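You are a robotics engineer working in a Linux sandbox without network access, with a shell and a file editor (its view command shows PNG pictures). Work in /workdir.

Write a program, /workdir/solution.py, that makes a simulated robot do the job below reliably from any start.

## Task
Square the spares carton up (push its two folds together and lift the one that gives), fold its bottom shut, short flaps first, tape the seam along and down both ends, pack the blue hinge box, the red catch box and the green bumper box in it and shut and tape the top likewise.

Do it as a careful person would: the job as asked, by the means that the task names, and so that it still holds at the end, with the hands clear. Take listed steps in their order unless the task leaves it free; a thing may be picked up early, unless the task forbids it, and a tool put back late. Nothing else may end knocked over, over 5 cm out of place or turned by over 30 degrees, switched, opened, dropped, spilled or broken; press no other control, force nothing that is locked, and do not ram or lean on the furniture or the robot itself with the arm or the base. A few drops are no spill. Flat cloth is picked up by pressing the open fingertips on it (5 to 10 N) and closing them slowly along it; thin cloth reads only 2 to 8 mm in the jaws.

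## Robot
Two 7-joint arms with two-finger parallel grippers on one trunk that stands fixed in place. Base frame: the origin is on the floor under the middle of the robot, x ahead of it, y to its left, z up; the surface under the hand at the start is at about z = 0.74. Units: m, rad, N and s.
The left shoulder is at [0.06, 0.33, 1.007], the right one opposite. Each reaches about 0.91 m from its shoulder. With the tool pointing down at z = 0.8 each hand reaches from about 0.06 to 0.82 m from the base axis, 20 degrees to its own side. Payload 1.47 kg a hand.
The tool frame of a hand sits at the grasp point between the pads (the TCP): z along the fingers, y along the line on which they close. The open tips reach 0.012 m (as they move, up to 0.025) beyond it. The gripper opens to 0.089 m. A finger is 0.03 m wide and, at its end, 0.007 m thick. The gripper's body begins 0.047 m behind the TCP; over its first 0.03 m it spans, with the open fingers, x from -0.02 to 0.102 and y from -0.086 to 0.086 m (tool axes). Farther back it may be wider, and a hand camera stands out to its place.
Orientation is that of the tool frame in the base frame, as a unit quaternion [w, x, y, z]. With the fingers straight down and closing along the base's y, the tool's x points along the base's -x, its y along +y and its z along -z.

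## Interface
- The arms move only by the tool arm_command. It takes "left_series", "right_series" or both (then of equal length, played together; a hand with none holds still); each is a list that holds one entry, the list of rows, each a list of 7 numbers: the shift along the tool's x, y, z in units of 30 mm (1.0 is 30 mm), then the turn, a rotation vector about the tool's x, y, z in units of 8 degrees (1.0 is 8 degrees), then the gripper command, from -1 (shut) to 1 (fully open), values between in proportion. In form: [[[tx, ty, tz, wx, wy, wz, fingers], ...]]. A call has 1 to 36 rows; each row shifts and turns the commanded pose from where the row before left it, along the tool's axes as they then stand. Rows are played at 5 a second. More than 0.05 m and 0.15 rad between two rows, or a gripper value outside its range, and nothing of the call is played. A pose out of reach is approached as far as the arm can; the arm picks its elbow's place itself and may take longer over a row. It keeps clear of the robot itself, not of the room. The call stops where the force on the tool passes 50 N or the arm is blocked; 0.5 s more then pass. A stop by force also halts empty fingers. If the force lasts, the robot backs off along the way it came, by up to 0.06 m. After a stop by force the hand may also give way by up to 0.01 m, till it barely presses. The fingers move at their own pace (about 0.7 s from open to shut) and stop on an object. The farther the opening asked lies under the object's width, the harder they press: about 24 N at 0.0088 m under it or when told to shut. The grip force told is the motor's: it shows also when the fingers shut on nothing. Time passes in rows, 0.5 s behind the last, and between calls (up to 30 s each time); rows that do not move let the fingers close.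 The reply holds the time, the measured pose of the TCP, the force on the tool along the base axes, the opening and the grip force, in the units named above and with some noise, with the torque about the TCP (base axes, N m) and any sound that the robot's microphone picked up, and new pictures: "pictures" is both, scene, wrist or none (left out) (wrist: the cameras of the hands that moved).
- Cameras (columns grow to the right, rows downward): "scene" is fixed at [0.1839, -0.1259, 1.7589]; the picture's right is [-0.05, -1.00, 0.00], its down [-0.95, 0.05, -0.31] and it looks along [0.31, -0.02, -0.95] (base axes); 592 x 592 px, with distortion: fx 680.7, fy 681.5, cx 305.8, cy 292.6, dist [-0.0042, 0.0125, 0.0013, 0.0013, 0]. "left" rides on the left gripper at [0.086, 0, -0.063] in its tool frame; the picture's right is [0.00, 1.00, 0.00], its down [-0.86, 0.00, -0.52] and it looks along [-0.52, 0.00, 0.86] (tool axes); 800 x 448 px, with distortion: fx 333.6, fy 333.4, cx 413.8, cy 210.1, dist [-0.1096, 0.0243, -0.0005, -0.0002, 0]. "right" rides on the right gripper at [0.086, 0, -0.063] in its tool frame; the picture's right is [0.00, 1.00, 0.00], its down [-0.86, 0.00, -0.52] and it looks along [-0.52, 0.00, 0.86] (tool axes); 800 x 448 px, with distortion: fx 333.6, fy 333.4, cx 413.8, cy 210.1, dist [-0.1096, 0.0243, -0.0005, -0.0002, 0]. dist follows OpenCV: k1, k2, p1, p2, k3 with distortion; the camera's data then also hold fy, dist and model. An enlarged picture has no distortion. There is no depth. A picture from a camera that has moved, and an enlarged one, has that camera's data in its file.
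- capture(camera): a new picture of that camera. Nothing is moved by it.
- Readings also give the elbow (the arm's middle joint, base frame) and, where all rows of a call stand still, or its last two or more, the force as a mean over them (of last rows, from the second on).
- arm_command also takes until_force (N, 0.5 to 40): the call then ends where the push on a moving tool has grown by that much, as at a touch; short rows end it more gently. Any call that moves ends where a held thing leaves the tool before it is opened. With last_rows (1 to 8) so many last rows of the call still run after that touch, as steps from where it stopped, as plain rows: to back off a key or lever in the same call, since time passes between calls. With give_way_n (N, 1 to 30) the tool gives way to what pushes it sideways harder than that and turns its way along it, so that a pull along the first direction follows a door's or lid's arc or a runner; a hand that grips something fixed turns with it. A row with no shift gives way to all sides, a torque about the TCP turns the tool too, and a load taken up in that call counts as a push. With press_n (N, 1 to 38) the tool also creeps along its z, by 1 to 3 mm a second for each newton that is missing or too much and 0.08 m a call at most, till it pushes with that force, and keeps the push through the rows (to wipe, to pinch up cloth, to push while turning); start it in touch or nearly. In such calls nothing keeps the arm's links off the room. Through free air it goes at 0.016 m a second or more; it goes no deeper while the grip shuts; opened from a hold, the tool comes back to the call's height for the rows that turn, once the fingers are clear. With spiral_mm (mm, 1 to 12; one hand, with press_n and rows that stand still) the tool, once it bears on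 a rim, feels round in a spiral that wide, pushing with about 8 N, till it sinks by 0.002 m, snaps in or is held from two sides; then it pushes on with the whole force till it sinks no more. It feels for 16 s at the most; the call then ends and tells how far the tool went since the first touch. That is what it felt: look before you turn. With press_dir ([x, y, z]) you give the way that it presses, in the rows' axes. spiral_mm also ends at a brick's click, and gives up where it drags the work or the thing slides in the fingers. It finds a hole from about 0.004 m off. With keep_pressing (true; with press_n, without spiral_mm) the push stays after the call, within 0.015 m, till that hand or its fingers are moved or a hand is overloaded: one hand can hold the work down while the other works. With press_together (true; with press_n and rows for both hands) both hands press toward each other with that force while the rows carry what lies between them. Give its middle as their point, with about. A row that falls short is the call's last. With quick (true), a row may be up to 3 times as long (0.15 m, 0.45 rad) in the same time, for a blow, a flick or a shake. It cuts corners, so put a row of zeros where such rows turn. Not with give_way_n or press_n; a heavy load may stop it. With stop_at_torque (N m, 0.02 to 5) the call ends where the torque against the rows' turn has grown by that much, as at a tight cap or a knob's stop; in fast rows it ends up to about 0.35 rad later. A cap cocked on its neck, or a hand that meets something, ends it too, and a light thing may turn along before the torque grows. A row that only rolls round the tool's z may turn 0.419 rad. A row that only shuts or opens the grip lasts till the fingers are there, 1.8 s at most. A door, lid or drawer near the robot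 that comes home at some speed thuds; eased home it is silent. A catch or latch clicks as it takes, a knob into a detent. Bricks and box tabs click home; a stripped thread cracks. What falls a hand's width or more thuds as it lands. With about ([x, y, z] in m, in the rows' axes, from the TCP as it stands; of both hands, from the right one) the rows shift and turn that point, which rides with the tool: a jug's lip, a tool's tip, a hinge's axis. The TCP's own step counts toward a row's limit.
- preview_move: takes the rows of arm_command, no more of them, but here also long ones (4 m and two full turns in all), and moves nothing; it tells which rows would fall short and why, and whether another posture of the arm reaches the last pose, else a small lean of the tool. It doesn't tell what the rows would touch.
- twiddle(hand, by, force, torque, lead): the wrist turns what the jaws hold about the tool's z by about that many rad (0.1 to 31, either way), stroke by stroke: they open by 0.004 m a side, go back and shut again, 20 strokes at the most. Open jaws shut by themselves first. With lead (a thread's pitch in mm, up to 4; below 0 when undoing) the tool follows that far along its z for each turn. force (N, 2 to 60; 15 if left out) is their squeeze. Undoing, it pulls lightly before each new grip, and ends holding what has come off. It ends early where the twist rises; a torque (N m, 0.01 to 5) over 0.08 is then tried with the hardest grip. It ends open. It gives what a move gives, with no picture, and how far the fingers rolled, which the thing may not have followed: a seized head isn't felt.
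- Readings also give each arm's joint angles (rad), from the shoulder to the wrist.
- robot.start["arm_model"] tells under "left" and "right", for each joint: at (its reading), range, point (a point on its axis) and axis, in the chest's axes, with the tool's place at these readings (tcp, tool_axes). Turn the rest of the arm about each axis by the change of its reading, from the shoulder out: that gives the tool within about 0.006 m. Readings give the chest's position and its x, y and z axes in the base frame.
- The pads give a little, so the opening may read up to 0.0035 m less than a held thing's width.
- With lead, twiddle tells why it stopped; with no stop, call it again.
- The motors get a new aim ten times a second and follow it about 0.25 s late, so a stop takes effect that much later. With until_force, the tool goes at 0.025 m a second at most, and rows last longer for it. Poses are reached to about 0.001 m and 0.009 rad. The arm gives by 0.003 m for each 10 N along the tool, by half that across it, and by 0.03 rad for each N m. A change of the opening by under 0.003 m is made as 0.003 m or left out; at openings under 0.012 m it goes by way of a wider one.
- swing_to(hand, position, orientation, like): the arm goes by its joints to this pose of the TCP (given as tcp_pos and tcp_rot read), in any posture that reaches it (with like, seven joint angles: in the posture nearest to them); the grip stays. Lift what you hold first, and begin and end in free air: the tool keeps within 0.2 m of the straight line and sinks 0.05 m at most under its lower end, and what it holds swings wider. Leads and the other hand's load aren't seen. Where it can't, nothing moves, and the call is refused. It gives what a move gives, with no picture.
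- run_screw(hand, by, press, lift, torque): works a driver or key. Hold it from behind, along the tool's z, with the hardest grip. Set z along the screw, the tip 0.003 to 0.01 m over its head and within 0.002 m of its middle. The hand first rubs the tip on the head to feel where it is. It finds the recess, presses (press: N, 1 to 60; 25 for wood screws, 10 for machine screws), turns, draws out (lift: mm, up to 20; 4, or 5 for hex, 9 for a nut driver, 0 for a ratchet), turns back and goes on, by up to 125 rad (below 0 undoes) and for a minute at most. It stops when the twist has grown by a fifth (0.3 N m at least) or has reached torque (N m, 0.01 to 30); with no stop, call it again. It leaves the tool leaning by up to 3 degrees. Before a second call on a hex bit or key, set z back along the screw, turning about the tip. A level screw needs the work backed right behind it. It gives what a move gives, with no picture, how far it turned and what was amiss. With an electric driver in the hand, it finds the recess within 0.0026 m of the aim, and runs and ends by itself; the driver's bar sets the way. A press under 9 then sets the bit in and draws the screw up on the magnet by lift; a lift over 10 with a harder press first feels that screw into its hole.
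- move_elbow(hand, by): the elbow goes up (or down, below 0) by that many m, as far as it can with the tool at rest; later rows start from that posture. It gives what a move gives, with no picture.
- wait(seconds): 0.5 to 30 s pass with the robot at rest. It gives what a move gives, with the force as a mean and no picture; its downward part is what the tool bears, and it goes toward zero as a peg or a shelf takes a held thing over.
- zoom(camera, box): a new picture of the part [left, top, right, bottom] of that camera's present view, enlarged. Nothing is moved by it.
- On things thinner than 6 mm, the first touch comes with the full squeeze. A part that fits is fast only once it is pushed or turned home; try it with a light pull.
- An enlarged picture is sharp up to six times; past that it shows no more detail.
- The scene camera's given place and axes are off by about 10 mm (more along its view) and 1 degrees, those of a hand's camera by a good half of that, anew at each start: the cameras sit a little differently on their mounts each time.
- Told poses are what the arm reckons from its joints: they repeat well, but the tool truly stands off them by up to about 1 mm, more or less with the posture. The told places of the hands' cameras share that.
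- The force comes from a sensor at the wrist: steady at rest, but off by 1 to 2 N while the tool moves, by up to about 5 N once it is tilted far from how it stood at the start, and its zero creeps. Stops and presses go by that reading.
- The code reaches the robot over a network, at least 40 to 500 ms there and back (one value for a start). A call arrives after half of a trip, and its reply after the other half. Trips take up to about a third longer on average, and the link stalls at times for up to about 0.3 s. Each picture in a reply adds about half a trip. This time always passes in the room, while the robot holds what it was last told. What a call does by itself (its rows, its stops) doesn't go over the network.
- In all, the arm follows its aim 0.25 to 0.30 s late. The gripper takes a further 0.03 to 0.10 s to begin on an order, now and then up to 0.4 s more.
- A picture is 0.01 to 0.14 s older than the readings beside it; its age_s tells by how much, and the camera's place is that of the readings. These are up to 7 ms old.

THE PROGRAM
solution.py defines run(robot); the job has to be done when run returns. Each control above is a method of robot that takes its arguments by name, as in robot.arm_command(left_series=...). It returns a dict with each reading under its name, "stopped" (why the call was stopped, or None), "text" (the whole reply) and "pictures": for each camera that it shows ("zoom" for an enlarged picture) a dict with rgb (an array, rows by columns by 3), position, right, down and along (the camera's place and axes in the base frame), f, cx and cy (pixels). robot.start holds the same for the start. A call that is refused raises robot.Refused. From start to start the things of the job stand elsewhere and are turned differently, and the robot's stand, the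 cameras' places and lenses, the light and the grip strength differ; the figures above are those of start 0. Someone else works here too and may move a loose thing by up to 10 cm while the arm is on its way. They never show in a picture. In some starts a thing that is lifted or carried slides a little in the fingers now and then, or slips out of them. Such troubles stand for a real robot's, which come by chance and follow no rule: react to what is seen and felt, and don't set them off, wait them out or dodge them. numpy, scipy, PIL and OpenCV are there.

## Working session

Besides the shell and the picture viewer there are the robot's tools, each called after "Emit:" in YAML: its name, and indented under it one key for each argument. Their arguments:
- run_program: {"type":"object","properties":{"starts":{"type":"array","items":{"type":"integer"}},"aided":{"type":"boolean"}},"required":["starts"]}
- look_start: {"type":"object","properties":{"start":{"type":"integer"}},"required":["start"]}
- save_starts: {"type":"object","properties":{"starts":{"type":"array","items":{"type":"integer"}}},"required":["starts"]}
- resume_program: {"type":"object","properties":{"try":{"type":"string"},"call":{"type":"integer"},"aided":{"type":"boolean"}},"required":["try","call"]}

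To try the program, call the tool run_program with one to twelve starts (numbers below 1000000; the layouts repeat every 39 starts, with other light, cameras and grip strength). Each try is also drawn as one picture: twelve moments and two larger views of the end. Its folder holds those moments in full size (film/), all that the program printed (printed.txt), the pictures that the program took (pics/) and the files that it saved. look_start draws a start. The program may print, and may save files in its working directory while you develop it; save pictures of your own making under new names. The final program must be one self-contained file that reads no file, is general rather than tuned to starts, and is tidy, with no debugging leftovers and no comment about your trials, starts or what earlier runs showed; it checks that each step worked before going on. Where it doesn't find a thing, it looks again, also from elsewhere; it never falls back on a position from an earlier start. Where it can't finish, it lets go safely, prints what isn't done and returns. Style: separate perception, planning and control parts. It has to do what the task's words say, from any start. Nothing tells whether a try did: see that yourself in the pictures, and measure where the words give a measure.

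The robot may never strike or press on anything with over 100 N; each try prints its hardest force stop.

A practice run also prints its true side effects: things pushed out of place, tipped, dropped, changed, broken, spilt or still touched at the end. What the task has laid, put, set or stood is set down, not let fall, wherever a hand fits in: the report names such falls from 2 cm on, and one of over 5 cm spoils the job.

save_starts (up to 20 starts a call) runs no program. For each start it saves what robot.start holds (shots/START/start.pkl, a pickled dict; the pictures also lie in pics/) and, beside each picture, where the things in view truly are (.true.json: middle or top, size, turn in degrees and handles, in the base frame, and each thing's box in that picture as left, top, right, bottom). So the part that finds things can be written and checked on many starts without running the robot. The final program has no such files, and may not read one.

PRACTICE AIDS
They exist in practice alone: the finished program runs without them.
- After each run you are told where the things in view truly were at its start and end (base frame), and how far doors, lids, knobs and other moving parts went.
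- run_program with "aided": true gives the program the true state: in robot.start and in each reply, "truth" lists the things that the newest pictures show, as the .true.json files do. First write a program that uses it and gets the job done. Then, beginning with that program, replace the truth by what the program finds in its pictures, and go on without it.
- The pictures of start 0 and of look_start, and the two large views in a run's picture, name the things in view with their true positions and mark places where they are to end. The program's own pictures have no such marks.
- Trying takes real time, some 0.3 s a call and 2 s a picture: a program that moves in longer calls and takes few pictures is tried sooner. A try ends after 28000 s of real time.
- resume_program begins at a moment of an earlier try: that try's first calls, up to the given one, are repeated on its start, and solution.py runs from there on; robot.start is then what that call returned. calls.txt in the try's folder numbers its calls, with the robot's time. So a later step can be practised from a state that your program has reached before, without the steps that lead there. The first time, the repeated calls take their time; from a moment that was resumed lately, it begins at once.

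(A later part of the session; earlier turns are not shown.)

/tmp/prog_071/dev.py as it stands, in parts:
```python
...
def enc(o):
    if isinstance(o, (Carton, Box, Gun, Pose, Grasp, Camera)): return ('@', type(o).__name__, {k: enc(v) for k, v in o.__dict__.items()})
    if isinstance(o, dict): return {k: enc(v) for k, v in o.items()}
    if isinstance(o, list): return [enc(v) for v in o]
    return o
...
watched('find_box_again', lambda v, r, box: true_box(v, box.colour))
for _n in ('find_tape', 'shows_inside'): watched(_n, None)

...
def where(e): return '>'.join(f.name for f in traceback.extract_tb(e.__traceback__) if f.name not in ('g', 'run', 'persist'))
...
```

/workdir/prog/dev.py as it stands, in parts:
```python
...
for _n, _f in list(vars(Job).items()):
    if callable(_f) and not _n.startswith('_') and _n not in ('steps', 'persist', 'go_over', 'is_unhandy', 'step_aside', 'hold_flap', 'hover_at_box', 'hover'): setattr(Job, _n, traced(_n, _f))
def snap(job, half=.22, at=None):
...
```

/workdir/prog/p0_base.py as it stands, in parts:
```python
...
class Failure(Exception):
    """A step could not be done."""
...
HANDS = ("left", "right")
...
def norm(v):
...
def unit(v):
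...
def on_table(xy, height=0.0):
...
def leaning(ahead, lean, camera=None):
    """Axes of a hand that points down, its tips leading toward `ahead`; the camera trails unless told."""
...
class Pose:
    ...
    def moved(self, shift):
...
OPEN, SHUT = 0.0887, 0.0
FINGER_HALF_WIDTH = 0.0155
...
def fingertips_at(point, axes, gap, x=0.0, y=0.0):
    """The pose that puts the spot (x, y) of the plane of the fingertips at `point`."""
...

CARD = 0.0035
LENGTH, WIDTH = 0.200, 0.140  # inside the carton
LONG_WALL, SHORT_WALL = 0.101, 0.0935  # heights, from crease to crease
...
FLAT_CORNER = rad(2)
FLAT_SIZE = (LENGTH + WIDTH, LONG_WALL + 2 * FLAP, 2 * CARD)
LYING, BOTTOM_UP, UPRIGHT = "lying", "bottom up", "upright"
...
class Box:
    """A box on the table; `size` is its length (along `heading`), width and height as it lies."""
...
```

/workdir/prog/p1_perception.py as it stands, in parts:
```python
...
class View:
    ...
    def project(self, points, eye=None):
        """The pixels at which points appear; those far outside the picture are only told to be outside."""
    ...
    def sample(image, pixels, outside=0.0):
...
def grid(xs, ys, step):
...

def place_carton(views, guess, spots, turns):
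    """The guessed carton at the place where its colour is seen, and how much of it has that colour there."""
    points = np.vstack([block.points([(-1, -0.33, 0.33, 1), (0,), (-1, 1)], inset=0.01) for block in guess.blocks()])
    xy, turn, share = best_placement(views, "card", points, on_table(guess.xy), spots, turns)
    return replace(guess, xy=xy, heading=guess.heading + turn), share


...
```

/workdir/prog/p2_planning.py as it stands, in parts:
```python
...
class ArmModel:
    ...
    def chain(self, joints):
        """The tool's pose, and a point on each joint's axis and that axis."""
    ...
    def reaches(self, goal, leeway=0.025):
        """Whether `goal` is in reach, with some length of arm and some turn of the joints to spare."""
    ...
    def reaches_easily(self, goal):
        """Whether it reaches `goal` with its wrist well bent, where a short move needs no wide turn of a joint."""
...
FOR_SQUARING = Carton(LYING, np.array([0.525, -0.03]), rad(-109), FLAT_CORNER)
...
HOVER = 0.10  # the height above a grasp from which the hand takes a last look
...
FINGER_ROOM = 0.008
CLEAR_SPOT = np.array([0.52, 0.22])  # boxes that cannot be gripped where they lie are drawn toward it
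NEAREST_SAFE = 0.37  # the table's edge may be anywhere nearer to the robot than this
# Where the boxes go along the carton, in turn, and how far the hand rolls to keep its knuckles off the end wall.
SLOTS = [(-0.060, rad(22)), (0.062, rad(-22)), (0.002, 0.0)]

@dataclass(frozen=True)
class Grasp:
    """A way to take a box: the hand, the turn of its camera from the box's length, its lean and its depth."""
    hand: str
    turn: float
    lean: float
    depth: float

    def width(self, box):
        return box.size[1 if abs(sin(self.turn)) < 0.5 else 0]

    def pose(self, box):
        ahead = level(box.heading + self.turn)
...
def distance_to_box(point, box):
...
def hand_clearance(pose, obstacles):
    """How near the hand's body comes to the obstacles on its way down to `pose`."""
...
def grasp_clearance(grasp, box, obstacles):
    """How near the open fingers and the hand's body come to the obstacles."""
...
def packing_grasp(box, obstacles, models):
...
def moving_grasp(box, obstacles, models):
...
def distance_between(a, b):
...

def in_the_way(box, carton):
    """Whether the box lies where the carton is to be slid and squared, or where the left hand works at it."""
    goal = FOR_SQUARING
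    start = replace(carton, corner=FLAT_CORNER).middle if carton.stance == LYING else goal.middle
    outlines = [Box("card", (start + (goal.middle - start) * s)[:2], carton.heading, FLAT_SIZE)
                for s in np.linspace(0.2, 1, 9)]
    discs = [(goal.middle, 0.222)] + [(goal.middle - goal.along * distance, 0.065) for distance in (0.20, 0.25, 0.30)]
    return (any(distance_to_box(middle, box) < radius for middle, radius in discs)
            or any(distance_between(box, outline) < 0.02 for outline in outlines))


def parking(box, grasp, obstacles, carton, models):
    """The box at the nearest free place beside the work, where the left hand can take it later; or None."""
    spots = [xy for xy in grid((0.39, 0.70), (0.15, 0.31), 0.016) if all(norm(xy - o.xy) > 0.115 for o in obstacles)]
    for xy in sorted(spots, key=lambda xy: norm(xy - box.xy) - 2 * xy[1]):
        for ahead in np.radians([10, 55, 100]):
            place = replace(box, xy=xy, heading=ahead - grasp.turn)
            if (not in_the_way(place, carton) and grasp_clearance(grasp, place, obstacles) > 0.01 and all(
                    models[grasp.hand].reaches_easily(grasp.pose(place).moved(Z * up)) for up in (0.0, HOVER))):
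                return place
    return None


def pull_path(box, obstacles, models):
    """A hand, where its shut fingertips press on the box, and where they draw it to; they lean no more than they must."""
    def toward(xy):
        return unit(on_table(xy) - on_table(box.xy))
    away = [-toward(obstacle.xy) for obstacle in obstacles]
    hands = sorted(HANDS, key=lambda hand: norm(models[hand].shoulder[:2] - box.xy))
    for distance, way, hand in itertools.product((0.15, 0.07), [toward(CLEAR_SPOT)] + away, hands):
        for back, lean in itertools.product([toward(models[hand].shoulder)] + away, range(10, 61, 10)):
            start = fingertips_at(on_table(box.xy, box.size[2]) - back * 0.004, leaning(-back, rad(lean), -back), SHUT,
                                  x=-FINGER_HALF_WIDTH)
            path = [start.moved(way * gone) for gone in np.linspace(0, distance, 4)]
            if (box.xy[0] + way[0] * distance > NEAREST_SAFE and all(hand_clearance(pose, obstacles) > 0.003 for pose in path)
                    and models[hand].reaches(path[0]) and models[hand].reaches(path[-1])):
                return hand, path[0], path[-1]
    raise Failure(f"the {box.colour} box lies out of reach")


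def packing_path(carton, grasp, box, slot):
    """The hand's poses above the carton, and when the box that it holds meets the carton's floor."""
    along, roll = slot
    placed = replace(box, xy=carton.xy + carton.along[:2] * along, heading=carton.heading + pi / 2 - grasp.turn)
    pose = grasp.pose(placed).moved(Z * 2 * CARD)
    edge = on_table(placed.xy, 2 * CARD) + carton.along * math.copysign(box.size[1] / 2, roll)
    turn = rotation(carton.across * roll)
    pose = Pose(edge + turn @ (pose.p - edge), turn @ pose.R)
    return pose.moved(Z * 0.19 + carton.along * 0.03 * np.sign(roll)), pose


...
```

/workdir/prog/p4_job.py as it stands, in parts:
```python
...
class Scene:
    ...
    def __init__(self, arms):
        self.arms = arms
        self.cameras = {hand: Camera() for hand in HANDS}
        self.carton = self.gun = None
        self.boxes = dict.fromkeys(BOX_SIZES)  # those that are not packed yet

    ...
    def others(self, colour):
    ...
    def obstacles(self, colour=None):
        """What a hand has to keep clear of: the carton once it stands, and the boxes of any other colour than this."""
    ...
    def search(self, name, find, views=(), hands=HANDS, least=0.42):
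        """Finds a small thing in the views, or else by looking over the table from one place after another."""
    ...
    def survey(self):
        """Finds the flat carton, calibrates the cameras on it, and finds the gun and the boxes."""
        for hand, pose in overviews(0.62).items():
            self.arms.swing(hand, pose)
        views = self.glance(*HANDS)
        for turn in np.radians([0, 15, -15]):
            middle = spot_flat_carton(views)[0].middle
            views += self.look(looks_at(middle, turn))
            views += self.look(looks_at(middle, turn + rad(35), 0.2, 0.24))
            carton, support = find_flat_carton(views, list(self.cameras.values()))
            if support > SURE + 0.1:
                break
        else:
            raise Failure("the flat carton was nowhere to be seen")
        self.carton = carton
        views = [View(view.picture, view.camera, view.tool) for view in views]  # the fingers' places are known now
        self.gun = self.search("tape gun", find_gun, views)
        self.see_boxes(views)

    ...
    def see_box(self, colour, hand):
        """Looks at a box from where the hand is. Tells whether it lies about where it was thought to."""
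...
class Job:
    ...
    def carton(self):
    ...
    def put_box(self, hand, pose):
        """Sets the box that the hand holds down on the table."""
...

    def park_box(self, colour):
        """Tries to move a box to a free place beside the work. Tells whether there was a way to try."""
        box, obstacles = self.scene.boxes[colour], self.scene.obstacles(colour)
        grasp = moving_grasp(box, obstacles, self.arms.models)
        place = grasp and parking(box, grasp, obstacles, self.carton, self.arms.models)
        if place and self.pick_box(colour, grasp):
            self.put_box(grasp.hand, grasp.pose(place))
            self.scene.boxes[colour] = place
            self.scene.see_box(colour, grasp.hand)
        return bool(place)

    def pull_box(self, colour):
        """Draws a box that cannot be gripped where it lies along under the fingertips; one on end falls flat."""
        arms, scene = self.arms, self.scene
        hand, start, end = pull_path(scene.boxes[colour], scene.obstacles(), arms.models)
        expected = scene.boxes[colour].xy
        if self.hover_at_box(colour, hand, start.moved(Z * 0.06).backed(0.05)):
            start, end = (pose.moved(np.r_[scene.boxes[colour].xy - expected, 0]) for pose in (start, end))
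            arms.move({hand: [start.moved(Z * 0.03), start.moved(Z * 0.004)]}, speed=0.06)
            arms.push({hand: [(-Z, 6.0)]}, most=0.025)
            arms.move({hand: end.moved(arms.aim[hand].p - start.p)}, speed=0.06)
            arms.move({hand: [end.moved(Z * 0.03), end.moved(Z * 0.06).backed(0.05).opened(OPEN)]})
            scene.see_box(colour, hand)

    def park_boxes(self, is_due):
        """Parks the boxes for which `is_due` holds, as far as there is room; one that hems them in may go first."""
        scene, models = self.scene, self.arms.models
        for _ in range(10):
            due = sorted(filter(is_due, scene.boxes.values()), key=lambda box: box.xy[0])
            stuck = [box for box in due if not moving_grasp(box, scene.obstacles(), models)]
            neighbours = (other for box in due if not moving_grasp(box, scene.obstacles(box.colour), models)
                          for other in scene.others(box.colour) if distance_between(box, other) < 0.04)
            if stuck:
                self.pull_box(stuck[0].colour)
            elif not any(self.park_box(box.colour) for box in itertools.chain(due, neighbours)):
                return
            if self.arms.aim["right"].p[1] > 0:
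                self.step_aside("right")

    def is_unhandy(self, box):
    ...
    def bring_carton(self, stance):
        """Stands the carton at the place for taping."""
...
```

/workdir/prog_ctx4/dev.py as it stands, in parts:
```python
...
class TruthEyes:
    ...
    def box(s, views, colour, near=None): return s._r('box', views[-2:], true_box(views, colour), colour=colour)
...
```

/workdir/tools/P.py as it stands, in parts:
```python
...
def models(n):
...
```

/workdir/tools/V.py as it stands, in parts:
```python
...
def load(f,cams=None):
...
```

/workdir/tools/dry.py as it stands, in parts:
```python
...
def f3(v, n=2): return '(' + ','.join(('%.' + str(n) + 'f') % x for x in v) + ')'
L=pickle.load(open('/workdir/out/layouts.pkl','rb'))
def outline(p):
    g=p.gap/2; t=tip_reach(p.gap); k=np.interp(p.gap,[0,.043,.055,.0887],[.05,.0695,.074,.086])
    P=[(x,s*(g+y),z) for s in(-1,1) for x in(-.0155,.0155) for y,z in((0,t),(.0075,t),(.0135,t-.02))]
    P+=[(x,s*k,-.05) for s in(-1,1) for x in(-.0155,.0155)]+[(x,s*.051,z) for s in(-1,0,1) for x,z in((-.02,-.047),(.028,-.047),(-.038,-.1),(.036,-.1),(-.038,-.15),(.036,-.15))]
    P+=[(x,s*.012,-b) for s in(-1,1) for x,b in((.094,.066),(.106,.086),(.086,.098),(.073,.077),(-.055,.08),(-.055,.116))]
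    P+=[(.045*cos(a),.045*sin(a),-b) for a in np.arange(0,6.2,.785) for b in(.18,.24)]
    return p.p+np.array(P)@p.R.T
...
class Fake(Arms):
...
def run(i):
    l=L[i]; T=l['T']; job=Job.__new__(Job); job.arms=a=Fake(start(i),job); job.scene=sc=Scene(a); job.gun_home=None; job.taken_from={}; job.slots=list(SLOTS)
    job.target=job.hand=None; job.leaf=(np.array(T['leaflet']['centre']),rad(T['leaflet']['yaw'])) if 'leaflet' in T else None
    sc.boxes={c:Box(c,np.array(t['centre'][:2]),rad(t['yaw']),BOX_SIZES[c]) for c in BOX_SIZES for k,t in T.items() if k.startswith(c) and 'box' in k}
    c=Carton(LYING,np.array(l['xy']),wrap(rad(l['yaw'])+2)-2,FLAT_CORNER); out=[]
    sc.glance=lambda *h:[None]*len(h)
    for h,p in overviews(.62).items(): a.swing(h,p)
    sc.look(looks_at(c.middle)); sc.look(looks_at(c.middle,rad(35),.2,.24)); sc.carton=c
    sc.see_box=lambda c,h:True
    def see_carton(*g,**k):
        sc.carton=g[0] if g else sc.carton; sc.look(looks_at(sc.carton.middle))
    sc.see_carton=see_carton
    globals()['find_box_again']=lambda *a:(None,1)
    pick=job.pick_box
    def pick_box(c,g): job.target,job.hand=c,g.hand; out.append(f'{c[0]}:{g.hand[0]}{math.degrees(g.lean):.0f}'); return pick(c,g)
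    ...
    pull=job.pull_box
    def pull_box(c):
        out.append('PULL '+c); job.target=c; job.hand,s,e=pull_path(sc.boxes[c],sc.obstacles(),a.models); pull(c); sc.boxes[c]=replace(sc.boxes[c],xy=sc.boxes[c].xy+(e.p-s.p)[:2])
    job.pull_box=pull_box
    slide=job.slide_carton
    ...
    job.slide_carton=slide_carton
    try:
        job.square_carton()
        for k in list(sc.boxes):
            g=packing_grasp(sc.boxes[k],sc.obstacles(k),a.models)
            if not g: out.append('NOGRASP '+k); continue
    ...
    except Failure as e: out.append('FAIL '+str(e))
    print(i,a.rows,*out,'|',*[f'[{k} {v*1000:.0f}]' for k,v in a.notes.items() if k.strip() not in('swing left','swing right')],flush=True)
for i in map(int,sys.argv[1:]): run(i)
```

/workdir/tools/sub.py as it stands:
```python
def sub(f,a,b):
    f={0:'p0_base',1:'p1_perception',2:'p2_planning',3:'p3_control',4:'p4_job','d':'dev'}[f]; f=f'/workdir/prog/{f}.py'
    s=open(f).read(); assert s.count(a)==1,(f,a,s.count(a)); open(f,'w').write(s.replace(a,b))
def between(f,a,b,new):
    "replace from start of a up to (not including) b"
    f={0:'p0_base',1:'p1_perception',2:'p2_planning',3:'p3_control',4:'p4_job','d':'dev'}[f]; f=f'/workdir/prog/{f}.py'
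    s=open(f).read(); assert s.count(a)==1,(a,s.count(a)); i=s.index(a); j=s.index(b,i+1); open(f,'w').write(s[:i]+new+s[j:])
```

View /workdir/out/m.png

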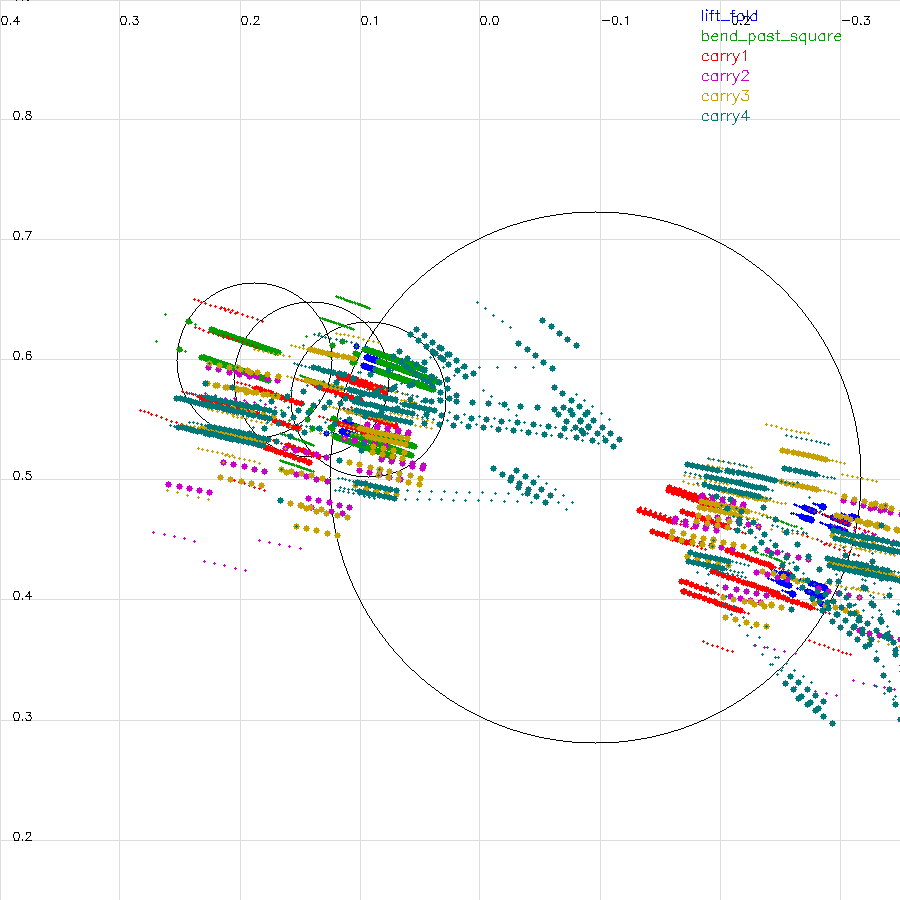

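```bash
cd /workdir; nproc; cat > /tmp/e.py <<'E'
exec(open('/workdir/tools/sub.py').read())
sub(0,'''CARD = 0.0035
LENGTH''','''@dataclass(frozen=True)
class TableEdges:
    """The x of the table's near edge and the y of its left edge."""
    near: float
    left: float

    def margin(self, xy):
        return min(xy[0] - self.near, self.left - xy[1])


CARD = 0.0035
LENGTH''')
sub(1,'''def place_carton(views''','''def table_reach(views, outward, distances, span):
    """The first of the distances toward `outward` at which an edge runs along most of the span; else the last."""
    points = on_table([0, 0]) + np.outer(distances, outward)[:, None] + np.outer(span, abs(np.cross(Z, outward)))
    changes = []
    for view in views:
        inner, outer = (view.project(points + outward * shift) for shift in (-0.005, 0.005))
        shown = (view.sample(view.clear, inner) == 1) & (view.sample(view.clear, outer) == 1)
        change = np.linalg.norm(view.sample(view.image, outer) - view.sample(view.image, inner), axis=-1)
        changes.append(np.where(shown, change, np.nan))
    rows = [row[~np.isnan(row)] for row in np.hstack(changes)]
    strengths = np.array([np.percentile(row, 35) if len(row) > 15 else 0.0 for row in rows])
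    return distances[np.argmax(np.r_[strengths[:-1] > np.clip(0.6 * strengths.max(), 0.035, 0.07), True])]


def find_table_edges(views):
    return TableEdges(-table_reach(views, -X, np.arange(-0.38, -0.22, 0.004), np.arange(-0.4, 0.27, 0.01)),
                      table_reach(views, Y, np.arange(0.24, 0.45, 0.004), np.arange(0.38, 0.8, 0.01)))


def place_carton(views''')
sub(2,'''CLEAR_SPOT = np.array([0.52, 0.22])  # boxes that cannot be gripped where they lie are drawn toward it
NEAREST_SAFE = 0.37  # the table's edge may be anywhere nearer to the robot than this
''','''LEAST_MARGIN, GOOD_MARGIN = 0.055, 0.09  # from the middle of a box to the table's edge
# Where the left hand comes low over the table as it squares and turns the carton.
LEFT_HAND_ROOM = Box("card", np.array([0.555, 0.15]), 0.0, (0.19, 0.225, 0.1))
''')
between(2,'def in_the_way(','def packing_path(','''def in_the_way(box, carton):
    """Whether the box lies where the carton is still to be slid, squared or turned, or the left hand works at it."""
    goal = FOR_SQUARING
    start = replace(carton, corner=FLAT_CORNER).middle if carton.stance == LYING else goal.middle
    outlines = [Box("card", (start + (goal.middle - start) * s)[:2], carton.heading, FLAT_SIZE)
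                for s in np.linspace(0.2, 1, 9)]
    return carton.stance != UPRIGHT and (distance_to_box(goal.middle, box) < 0.222
                                         or distance_between(box, LEFT_HAND_ROOM) < 0.002
                                         or any(distance_between(box, outline) < 0.02 for outline in outlines))


def parking(box, grasp, obstacles, carton, edges, models):
    """The box at a near, free place beside the work, where the left hand can take it later; or None."""
    def cost(xy):
        return norm(xy - box.xy) - 2 * xy[1] + 8 * max(0.0, GOOD_MARGIN - edges.margin(xy))
    spots = [xy for xy in grid((0.32, 0.74), (0.11, 0.32), 0.015)
             if edges.margin(xy) > LEAST_MARGIN and all(norm(xy - other.xy) > 0.115 for other in obstacles)]
    for xy in sorted(spots, key=cost):
        for ahead in np.radians([10, 55, 100]):
            place = replace(box, xy=xy, heading=ahead - grasp.turn)
            if (not in_the_way(place, carton) and grasp_clearance(grasp, place, obstacles) > 0.01 and all(
                    models[grasp.hand].reaches_easily(grasp.pose(place).moved(Z * up)) for up in (0.0, HOVER))):
                return place
    return None


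def pull_path(box, obstacles, edges, models):
    """A hand, where its shut fingertips press on the box and where they draw it to; they lean as little as they can."""
    def toward(xy):
        return unit(on_table(xy) - on_table(box.xy))
    away = [-toward(obstacle.xy) for obstacle in obstacles]
    ways = [toward([0.52, min(0.22, edges.left - 0.12)])] + away
    hands = sorted(HANDS, key=lambda hand: norm(models[hand].shoulder[:2] - box.xy))
    for distance, way, hand in itertools.product((0.15, 0.07), ways, hands):
        for back, lean in itertools.product([toward(models[hand].shoulder)] + away, range(10, 61, 10)):
            start = fingertips_at(on_table(box.xy, box.size[2]) - back * 0.004, leaning(-back, rad(lean), -back), SHUT,
                                  x=-FINGER_HALF_WIDTH)
            path = [start.moved(way * gone) for gone in np.linspace(0, distance, 4)]
            if (edges.margin(box.xy + way[:2] * distance) > LEAST_MARGIN
                    and all(hand_clearance(pose, obstacles) > 0.003 for pose in path)
                    and models[hand].reaches(path[0]) and models[hand].reaches(path[-1])):
                return hand, path[0], path[-1]
    raise Failure(f"the {box.colour} box lies out of reach")


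''')
sub(4,'self.carton = self.gun = None','self.carton = self.gun = self.edges = None')
sub(4,'''and finds the gun and the boxes."""''','''and finds the table's edges, the gun and the boxes."""''')
sub(4,'''        self.gun = self.search("tape gun", find_gun, views)
''','''        self.edges = find_table_edges(views)
        self.gun = self.search("tape gun", find_gun, views)
''')
sub(4,'parking(box, grasp, obstacles, self.carton, self.arms.models)','parking(box, grasp, obstacles, self.carton, self.scene.edges, self.arms.models)')
sub(4,'pull_path(scene.boxes[colour], scene.obstacles(), arms.models)','pull_path(scene.boxes[colour], scene.obstacles(), scene.edges, arms.models)')
sub('d','Grasp, Camera)): return','Grasp, Camera, TableEdges)): return')
sub('d',"('find_tape', 'shows_inside')","('find_tape', 'shows_inside', 'find_table_edges')")
E
python3 /tmp/e.py; cat > /tmp/t3.py <<'E'
exec(open('/workdir/tools/V.py').read())
seen={}; E={}
for f in sorted(glob.glob('/workdir/runs/0[67]*/looks/*find_flat_carton*'))[::-1]:
    st=int(f.split('/')[3].split('start')[1].split('_')[0])
    if st in seen: continue
    seen[st]=1
    vs,m=load(f); t=time.time(); e=find_table_edges(vs); E[st%39]=(e.near,e.left)
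    print(f'L{st%39:2d} {e.near:.3f} {e.left:.3f} {time.time()-t:.1f}s')
pickle.dump(E,open('/workdir/out/edges.pkl','wb'))
E
python3 /tmp/t3.py | sort | paste - - - -
```

```text
2
L 0 0.224 0.336 0.1s	L 0 0.224 0.340 0.1s	L 1 0.304 0.388 0.1s	L 2 0.252 0.340 0.1s
L 4 0.252 0.336 0.1s	L 5 0.304 0.436 0.1s	L 6 0.224 0.336 0.1s	L 7 0.256 0.336 0.1s
L 8 0.256 0.388 0.1s	L 9 0.224 0.388 0.1s	L 9 0.224 0.388 0.1s	L10 0.300 0.388 0.1s
L11 0.256 0.436 0.1s	L12 0.224 0.436 0.1s	L13 0.256 0.388 0.1s	L14 0.256 0.336 0.1s
L15 0.304 0.436 0.1s	L16 0.256 0.440 0.1s	L17 0.304 0.336 0.1s	L17 0.304 0.336 0.1s
L18 0.224 0.436 0.1s	L19 0.304 0.388 0.1s	L19 0.304 0.388 0.1s	L20 0.352 0.436 0.1s
L21 0.224 0.436 0.1s	L22 0.224 0.436 0.1s	L23 0.252 0.292 0.1s	L24 0.252 0.436 0.1s
L25 0.256 0.436 0.1s	L26 0.304 0.384 0.1s	L27 0.260 0.448 0.1s	L31 0.304 0.336 0.1s
```

```bash
cd /workdir; python3 - <<'E'
s=open('tools/dry.py').read()
s=s.replace("    sc.glance=lambda","    sc.edges=TableEdges(*EDGES.get(i,(.304,.336)))\n    sc.glance=lambda")
s=s.replace("def outline(p):","EDGES={**{29:(.352,.436),35:(.224,.288),3:(.304,.386),30:(.304,.386),34:(.304,.386),36:(.304,.386)},**pickle.load(open('/workdir/out/edges.pkl','rb'))}\ndef outline(p):")
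s=s.replace("pull_path(sc.boxes[c],sc.obstacles(),a.models)","pull_path(sc.boxes[c],sc.obstacles(),sc.edges,a.models)")
s=s.replace("""        for k in list(sc.boxes):
            g=packing""","""        job.target=None; out.extend(f3(b.xy)+'WAY'*in_the_way(b,sc.carton) for b in sc.boxes.values()); job.bring_carton(BOTTOM_UP); job.bring_carton(UPRIGHT)
        for k in list(sc.boxes):
            job.park_boxes(lambda b:b.colour==k and job.is_unhandy(b))
            g=packing""")
s=s.replace("print(i,a.rows,","print(i,f3([sc.edges.near,sc.edges.left]),")
open('tools/dry.py','w').write(s)
E
export OMP_NUM_THREADS=1 OPENBLAS_NUM_THREADS=1; (time python3 tools/dry.py 23 35 17 31 > /tmp/d1.txt) 2>&1 | grep real & python3 tools/dry.py 0 2 4 6 > /tmp/d2.txt; wait; cat /tmp/d1.txt /tmp/d2.txt
```

```text
real	2m30.090s
23 (0.25,0.29) b:l10 g:l10 slide r:l40 (0.41,0.20) (0.34,0.11) (0.68,0.20) |
35 (0.22,0.29) b:l10 r:l10 g:l10 slide (0.41,0.20) (0.32,0.12) (0.68,0.20) |
17 (0.30,0.34) b:l10 slide slide r:l25 g:r25 (0.70,0.24) (0.74,0.12) (0.43,0.24) |
31 (0.30,0.34) r:l10 slide g:l40 (0.82,0.03) (0.68,0.24) (0.74,0.14) NOGRASP blue |
0 (0.22,0.34) b:l10 r:l10 g:l10 slide slide (0.41,0.24) (0.68,0.24) (0.68,0.12) |
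2 (0.25,0.34) g:l10 b:l10 slide (0.68,0.26) (0.71,0.14) (0.43,0.24) |
4 (0.25,0.34) b:l10 r:l10 slide g:r40 (0.41,0.24) (0.68,0.24) (0.74,0.14) |
6 (0.22,0.34) r:l10 b:l10 slide g:l10 (0.70,0.24) (0.43,0.24) (0.74,0.12) |
```

```bash
cd /workdir; cat > /tmp/e.py <<'E'
exec(open('/workdir/tools/sub.py').read())
between(2,'def parking(','def pull_path(','''def hems_in(other, box, grasp):
    """Whether `other` is in the way of this grasp of the box."""
    return grasp is not None and grasp_clearance(grasp, box, [other]) < 0.004


def parking_places(box, grasp, obstacles, edges):
    """The box at each free place beside the work, the best first."""
    def cost(xy):
        return norm(xy - box.xy) - 2 * xy[1] + 8 * max(0.0, GOOD_MARGIN - edges.margin(xy))
    spots = [xy for xy in grid((0.32, 0.74), (0.11, 0.32), 0.015)
             if edges.margin(xy) > LEAST_MARGIN and all(norm(xy - other.xy) > 0.115 for other in obstacles)]
    places = (replace(box, xy=xy, heading=ahead - grasp.turn)
              for xy in sorted(spots, key=cost) for ahead in np.radians([10, 55, 100]))
    return (place for place in places if grasp_clearance(grasp, place, obstacles) > 0.01)


''')
between(4,'    def park_box(self','    def pull_box(','''    def free_grasp(self, box):
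        """How the box would be taken if the other boxes were not there."""
        return moving_grasp(box, self.scene.obstacles(), self.arms.models)

    def find_parking(self, box, grasp):
        """The box where the hand can put it and it hinders nothing that is still to be done, or None."""
        scene, model = self.scene, self.arms.models[grasp.hand]
        waiting = [(other, self.free_grasp(other)) for other in scene.others(box.colour)]
        for place in parking_places(box, grasp, scene.obstacles(box.colour), scene.edges):
            if (not in_the_way(place, self.carton) and not any(hems_in(place, *entry) for entry in waiting)
                    and all(model.reaches_easily(grasp.pose(place).moved(Z * up)) for up in (0.0, HOVER))):
                return place
        return None

    def park_box(self, colour):
        """Tries to move a box to a free place beside the work. Tells whether there was a way to try."""
        box = self.scene.boxes[colour]
        grasp = moving_grasp(box, self.scene.obstacles(colour), self.arms.models)
        place = grasp and self.find_parking(box, grasp)
        if place and self.pick_box(colour, grasp):
            self.put_box(grasp.hand, grasp.pose(place))
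            self.scene.boxes[colour] = place
            self.scene.see_box(colour, grasp.hand)
        return bool(place)

''')
between(4,'        scene, models = self.scene, self.arms.models\n        for _ in range(10):','            if stuck:','''        scene = self.scene
        for _ in range(10):
            due = sorted(filter(is_due, scene.boxes.values()), key=lambda box: box.xy[0])
            grasps = [self.free_grasp(box) for box in due]
            stuck = [box for box, grasp in zip(due, grasps) if not grasp]
            neighbours = [other for box, grasp in zip(due, grasps) for other in scene.others(box.colour)
                          if hems_in(other, box, grasp)]
''')
sub(4,'itertools.chain(due, neighbours)','due + neighbours')
sub('d',"'hover_at_box', 'hover')","'hover_at_box', 'hover', 'free_grasp', 'find_parking')")
E
python3 /tmp/e.py
export OMP_NUM_THREADS=1 OPENBLAS_NUM_THREADS=1; (python3 tools/dry.py 31 $(seq 0 2 38) > /tmp/d1.txt 2>&1 &  python3 tools/dry.py $(seq 1 2 29) 33 35 37 > /tmp/d2.txt 2>&1; wait); cat /tmp/d1.txt /tmp/d2.txt | sort -n
```

```text
0 (0.22,0.34) b:l10 r:l10 g:l10 slide slide (0.41,0.24) (0.68,0.24) (0.68,0.12) |
1 (0.30,0.39) b:l10 slide g:l10 (0.64,0.30) (0.76,0.27) (0.52,0.30) |
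2 (0.25,0.34) g:l10 b:l10 slide (0.68,0.26) (0.71,0.14) (0.43,0.24) |
3 (0.30,0.39) b:l10 slide g:l25 (0.44,0.29) (0.74,0.27) (0.62,0.29) |
4 (0.25,0.34) b:l10 r:l10 slide g:r40 (0.41,0.24) (0.68,0.24) (0.74,0.14) |
5 (0.30,0.44) g:l10 b:l10 slide r:l10 (0.53,0.32) (0.74,0.24) (0.65,0.32) |
6 (0.22,0.34) r:l10 b:l10 slide g:l10 (0.70,0.24) (0.43,0.24) (0.74,0.12) |
7 (0.26,0.34) b:l10 slide r:r40 (0.41,0.24) (0.35,0.14) (0.70,0.16) |
8 (0.26,0.39) b:l10 g:l10 slide (0.44,0.29) (0.71,0.21) (0.62,0.29) |
9 (0.22,0.39) r:l10 b:l10 g:r10 slide (0.68,0.29) (0.56,0.30) (0.44,0.29) |
10 (0.30,0.39) b:l10 slide (0.64,0.30) (0.72,0.21) (0.75,0.11) |
11 (0.26,0.44) b:l10 slide r:l25 (0.65,0.32) (0.53,0.32) (0.72,0.22) |
12 (0.22,0.44) b:l10 g:l10 r:l10 slide (0.47,0.32) (0.71,0.32) (0.59,0.32) |
13 (0.26,0.39) r:l10 b:l10 slide g:l25 (0.56,0.30) (0.68,0.29) (0.74,0.18) |
14 (0.26,0.34) b:l10 r:l10 slide g:l25 (0.41,0.24) (0.68,0.24) (0.74,0.14) |
15 (0.30,0.44) b:l10 r:l10 slide (0.49,0.32) (0.70,0.32) (0.74,0.08) |
16 (0.26,0.44) b:l10 slide g:l10 (0.56,0.32) (0.68,0.33) (0.74,0.21) | [leaflet left pick_box>pick_box 18]
17 (0.30,0.34) b:l10 slide slide r:l25 g:r25 (0.70,0.24) (0.74,0.12) (0.43,0.24) |
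18 (0.22,0.44) r:l10 b:l10 g:l10 slide (0.56,0.32) (0.41,0.32) (0.68,0.32) |
19 (0.30,0.39) b:l10 slide slide r:l40 (0.44,0.29) (0.74,0.29) (0.61,0.31) |
20 (0.35,0.44) r:l10 slide g:l52 (0.73,0.09) (0.61,0.32) (0.74,0.32) |
21 (0.22,0.44) b:l10 r:l10 slide g:l10 (0.43,0.32) (0.56,0.32) (0.74,0.32) |
22 (0.22,0.44) r:l10 b:l10 slide g:l10 (0.61,0.32) (0.46,0.32) (0.74,0.32) |
23 (0.25,0.29) b:l10 g:l10 slide r:l40 (0.41,0.20) (0.34,0.11) (0.68,0.20) |
24 (0.25,0.44) g:l10 r:l10 b:l10 slide (0.46,0.32) (0.70,0.32) (0.58,0.32) |
25 (0.26,0.44) b:l10 slide g:l25 (0.59,0.32) (0.73,0.32) (0.74,0.20) |
26 (0.30,0.38) b:l10 slide g:l25 (0.44,0.29) (0.74,0.23) (0.64,0.29) |
27 (0.26,0.45) b:l10 slide r:l52 (0.56,0.32) (0.74,0.32) (0.70,0.10) |
28 (0.30,0.34) b:l10 slide g:l10 (0.41,0.24) (0.76,0.25) (0.70,0.15) |
29 (0.35,0.44) slide slide PULL blue FAIL a hand could not reach | [REACH left pull_box>pull_box -26]
30 (0.30,0.39) r:l10 b:l10 slide g:l10 (0.55,0.30) (0.40,0.30) (0.71,0.29) |
31 (0.30,0.34) r:l10 slide g:l40 b:l52 (0.41,0.24) (0.68,0.24) (0.71,0.12) |
32 (0.30,0.34) g:l10 b:l10 slide r:l10 r:l10 r:l10 r:l10 r:l10 r:l10 r:l10 r:l10 r:l10 r:l10 (0.70,0.24) (0.74,0.12) (0.41,0.24) r:l10 |
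33 (0.30,0.34) r:l10 slide (0.71,0.01)WAY (0.41,0.24) (0.70,0.19) b:l25 |
34 (0.30,0.39) g:l10 b:l10 slide slide (0.68,0.29) (0.72,0.12) (0.44,0.29) |
35 (0.22,0.29) b:l10 r:l10 g:l10 slide (0.41,0.20) (0.32,0.12) (0.68,0.20) |
36 (0.30,0.39) r:l10 b:l10 g:l10 slide (0.71,0.29) (0.59,0.30) (0.47,0.29) |
37 (0.30,0.34) r:l10 b:l10 slide g:l25 g:l10 g:l10 g:l10 g:l10 g:l10 g:l10 g:l10 g:l10 g:l10 (0.70,0.24) (0.43,0.24) (0.74,0.12) g:l10 |
38 (0.30,0.34) b:l10 g:l10 slide slide r:l10 (0.41,0.24) (0.74,0.17) (0.68,0.27) | [swing right see_carton>look -1000]
```

```bash
cd /workdir; cat > /tmp/e.py <<'E'
exec(open('/workdir/tools/sub.py').read())
between(2,'def parking_places(','def pull_path(','''def parking_places(box, grasp, obstacles, edges):
    """The box at each free place beside the work; first those that are near, and far from the edges and each other."""
    def cost(xy):
        crowding = sum(max(0.0, 0.115 - norm(xy - other.xy)) for other in obstacles)
        return norm(xy - box.xy) - 2 * xy[1] + 8 * (max(0.0, GOOD_MARGIN - edges.margin(xy)) + crowding)
    spots = [xy for xy in grid((0.32, 0.74), (0.11, 0.32), 0.015) if edges.margin(xy) > LEAST_MARGIN]
    places = (replace(box, xy=xy, heading=ahead - grasp.turn)
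              for xy in sorted(spots, key=cost) for ahead in np.radians([10, 55, 100]))
    return (place for place in places if grasp_clearance(grasp, place, obstacles) > 0.01
            and all(min(distance_between(place, other), distance_to_box(place.xy, other)) > 0.02 for other in obstacles))


''')
between(4,'    def find_parking(self','    def park_box(','''    def find_parking(self, box, grasp):
        """The box where the hand can put it, where it hinders nothing and from where it can be packed; or None."""
        scene, models = self.scene, self.arms.models
        obstacles = scene.obstacles(box.colour)
        waiting = [(other, self.free_grasp(other)) for other in scene.others(box.colour)]
        for place in parking_places(box, grasp, obstacles, scene.edges):
            if (not in_the_way(place, self.carton) and not any(hems_in(place, *entry) for entry in waiting)
                    and all(models[grasp.hand].reaches_easily(grasp.pose(place).moved(Z * up)) for up in (0.0, HOVER))
                    and packing_grasp(place, obstacles, models)):
                return place
        return None

''')
E
python3 /tmp/e.py
export OMP_NUM_THREADS=1 OPENBLAS_NUM_THREADS=1; (python3 tools/dry.py 32 33 0 2 4 6 7 14 > /tmp/d1.txt 2>&1 &  python3 tools/dry.py 37 17 23 28 31 35 38 > /tmp/d2.txt 2>&1; wait); cat /tmp/d1.txt /tmp/d2.txt | sort -n
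```

```text
0 (0.22,0.34) b:l10 r:l10 g:l10 slide slide (0.41,0.24) (0.68,0.24) (0.68,0.12) |
2 (0.25,0.34) g:l10 b:l10 slide (0.74,0.24) (0.71,0.14) (0.43,0.24) |
4 (0.25,0.34) b:l10 r:l10 slide g:r40 (0.41,0.24) (0.68,0.24) (0.74,0.14) |
6 (0.22,0.34) r:l10 b:l10 slide g:l10 (0.70,0.24) (0.43,0.24) (0.74,0.14) |
7 (0.26,0.34) b:l10 slide r:r40 (0.41,0.24) (0.37,0.14) (0.70,0.16) |
14 (0.26,0.34) b:l10 r:l10 slide g:l25 (0.41,0.24) (0.68,0.24) (0.74,0.14) |
17 (0.30,0.34) b:l10 slide slide r:l25 g:r25 (0.70,0.24) (0.74,0.14) (0.43,0.24) |
23 (0.25,0.29) b:l10 g:l10 slide r:l40 (0.41,0.20) (0.74,0.11) (0.68,0.20) |
28 (0.30,0.34) b:l10 slide g:l10 (0.41,0.24) (0.76,0.25) (0.68,0.17) |
31 (0.30,0.34) r:l10 slide g:l40 b:l52 (0.41,0.24) (0.68,0.24) (0.73,0.14) |
32 (0.30,0.34) g:l10 b:l10 slide r:l10 (0.70,0.24) (0.73,0.12) (0.41,0.24) |
33 (0.30,0.34) r:l10 b:l25 slide b:l10 (0.37,0.14) (0.41,0.24) (0.70,0.19) |
35 (0.22,0.29) b:l10 r:l10 g:l10 slide (0.41,0.20) (0.74,0.23) (0.68,0.12) |
37 (0.30,0.34) r:l10 b:l10 slide g:l25 (0.70,0.24) (0.43,0.24) (0.74,0.14) |
38 (0.30,0.34) b:l10 g:l10 slide slide r:l10 (0.41,0.24) (0.74,0.14) (0.68,0.24) | [swing right see_carton>look -1000]
```

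```bash
cd /workdir; python3 tools/mk.py
```

```text
built 2287
```

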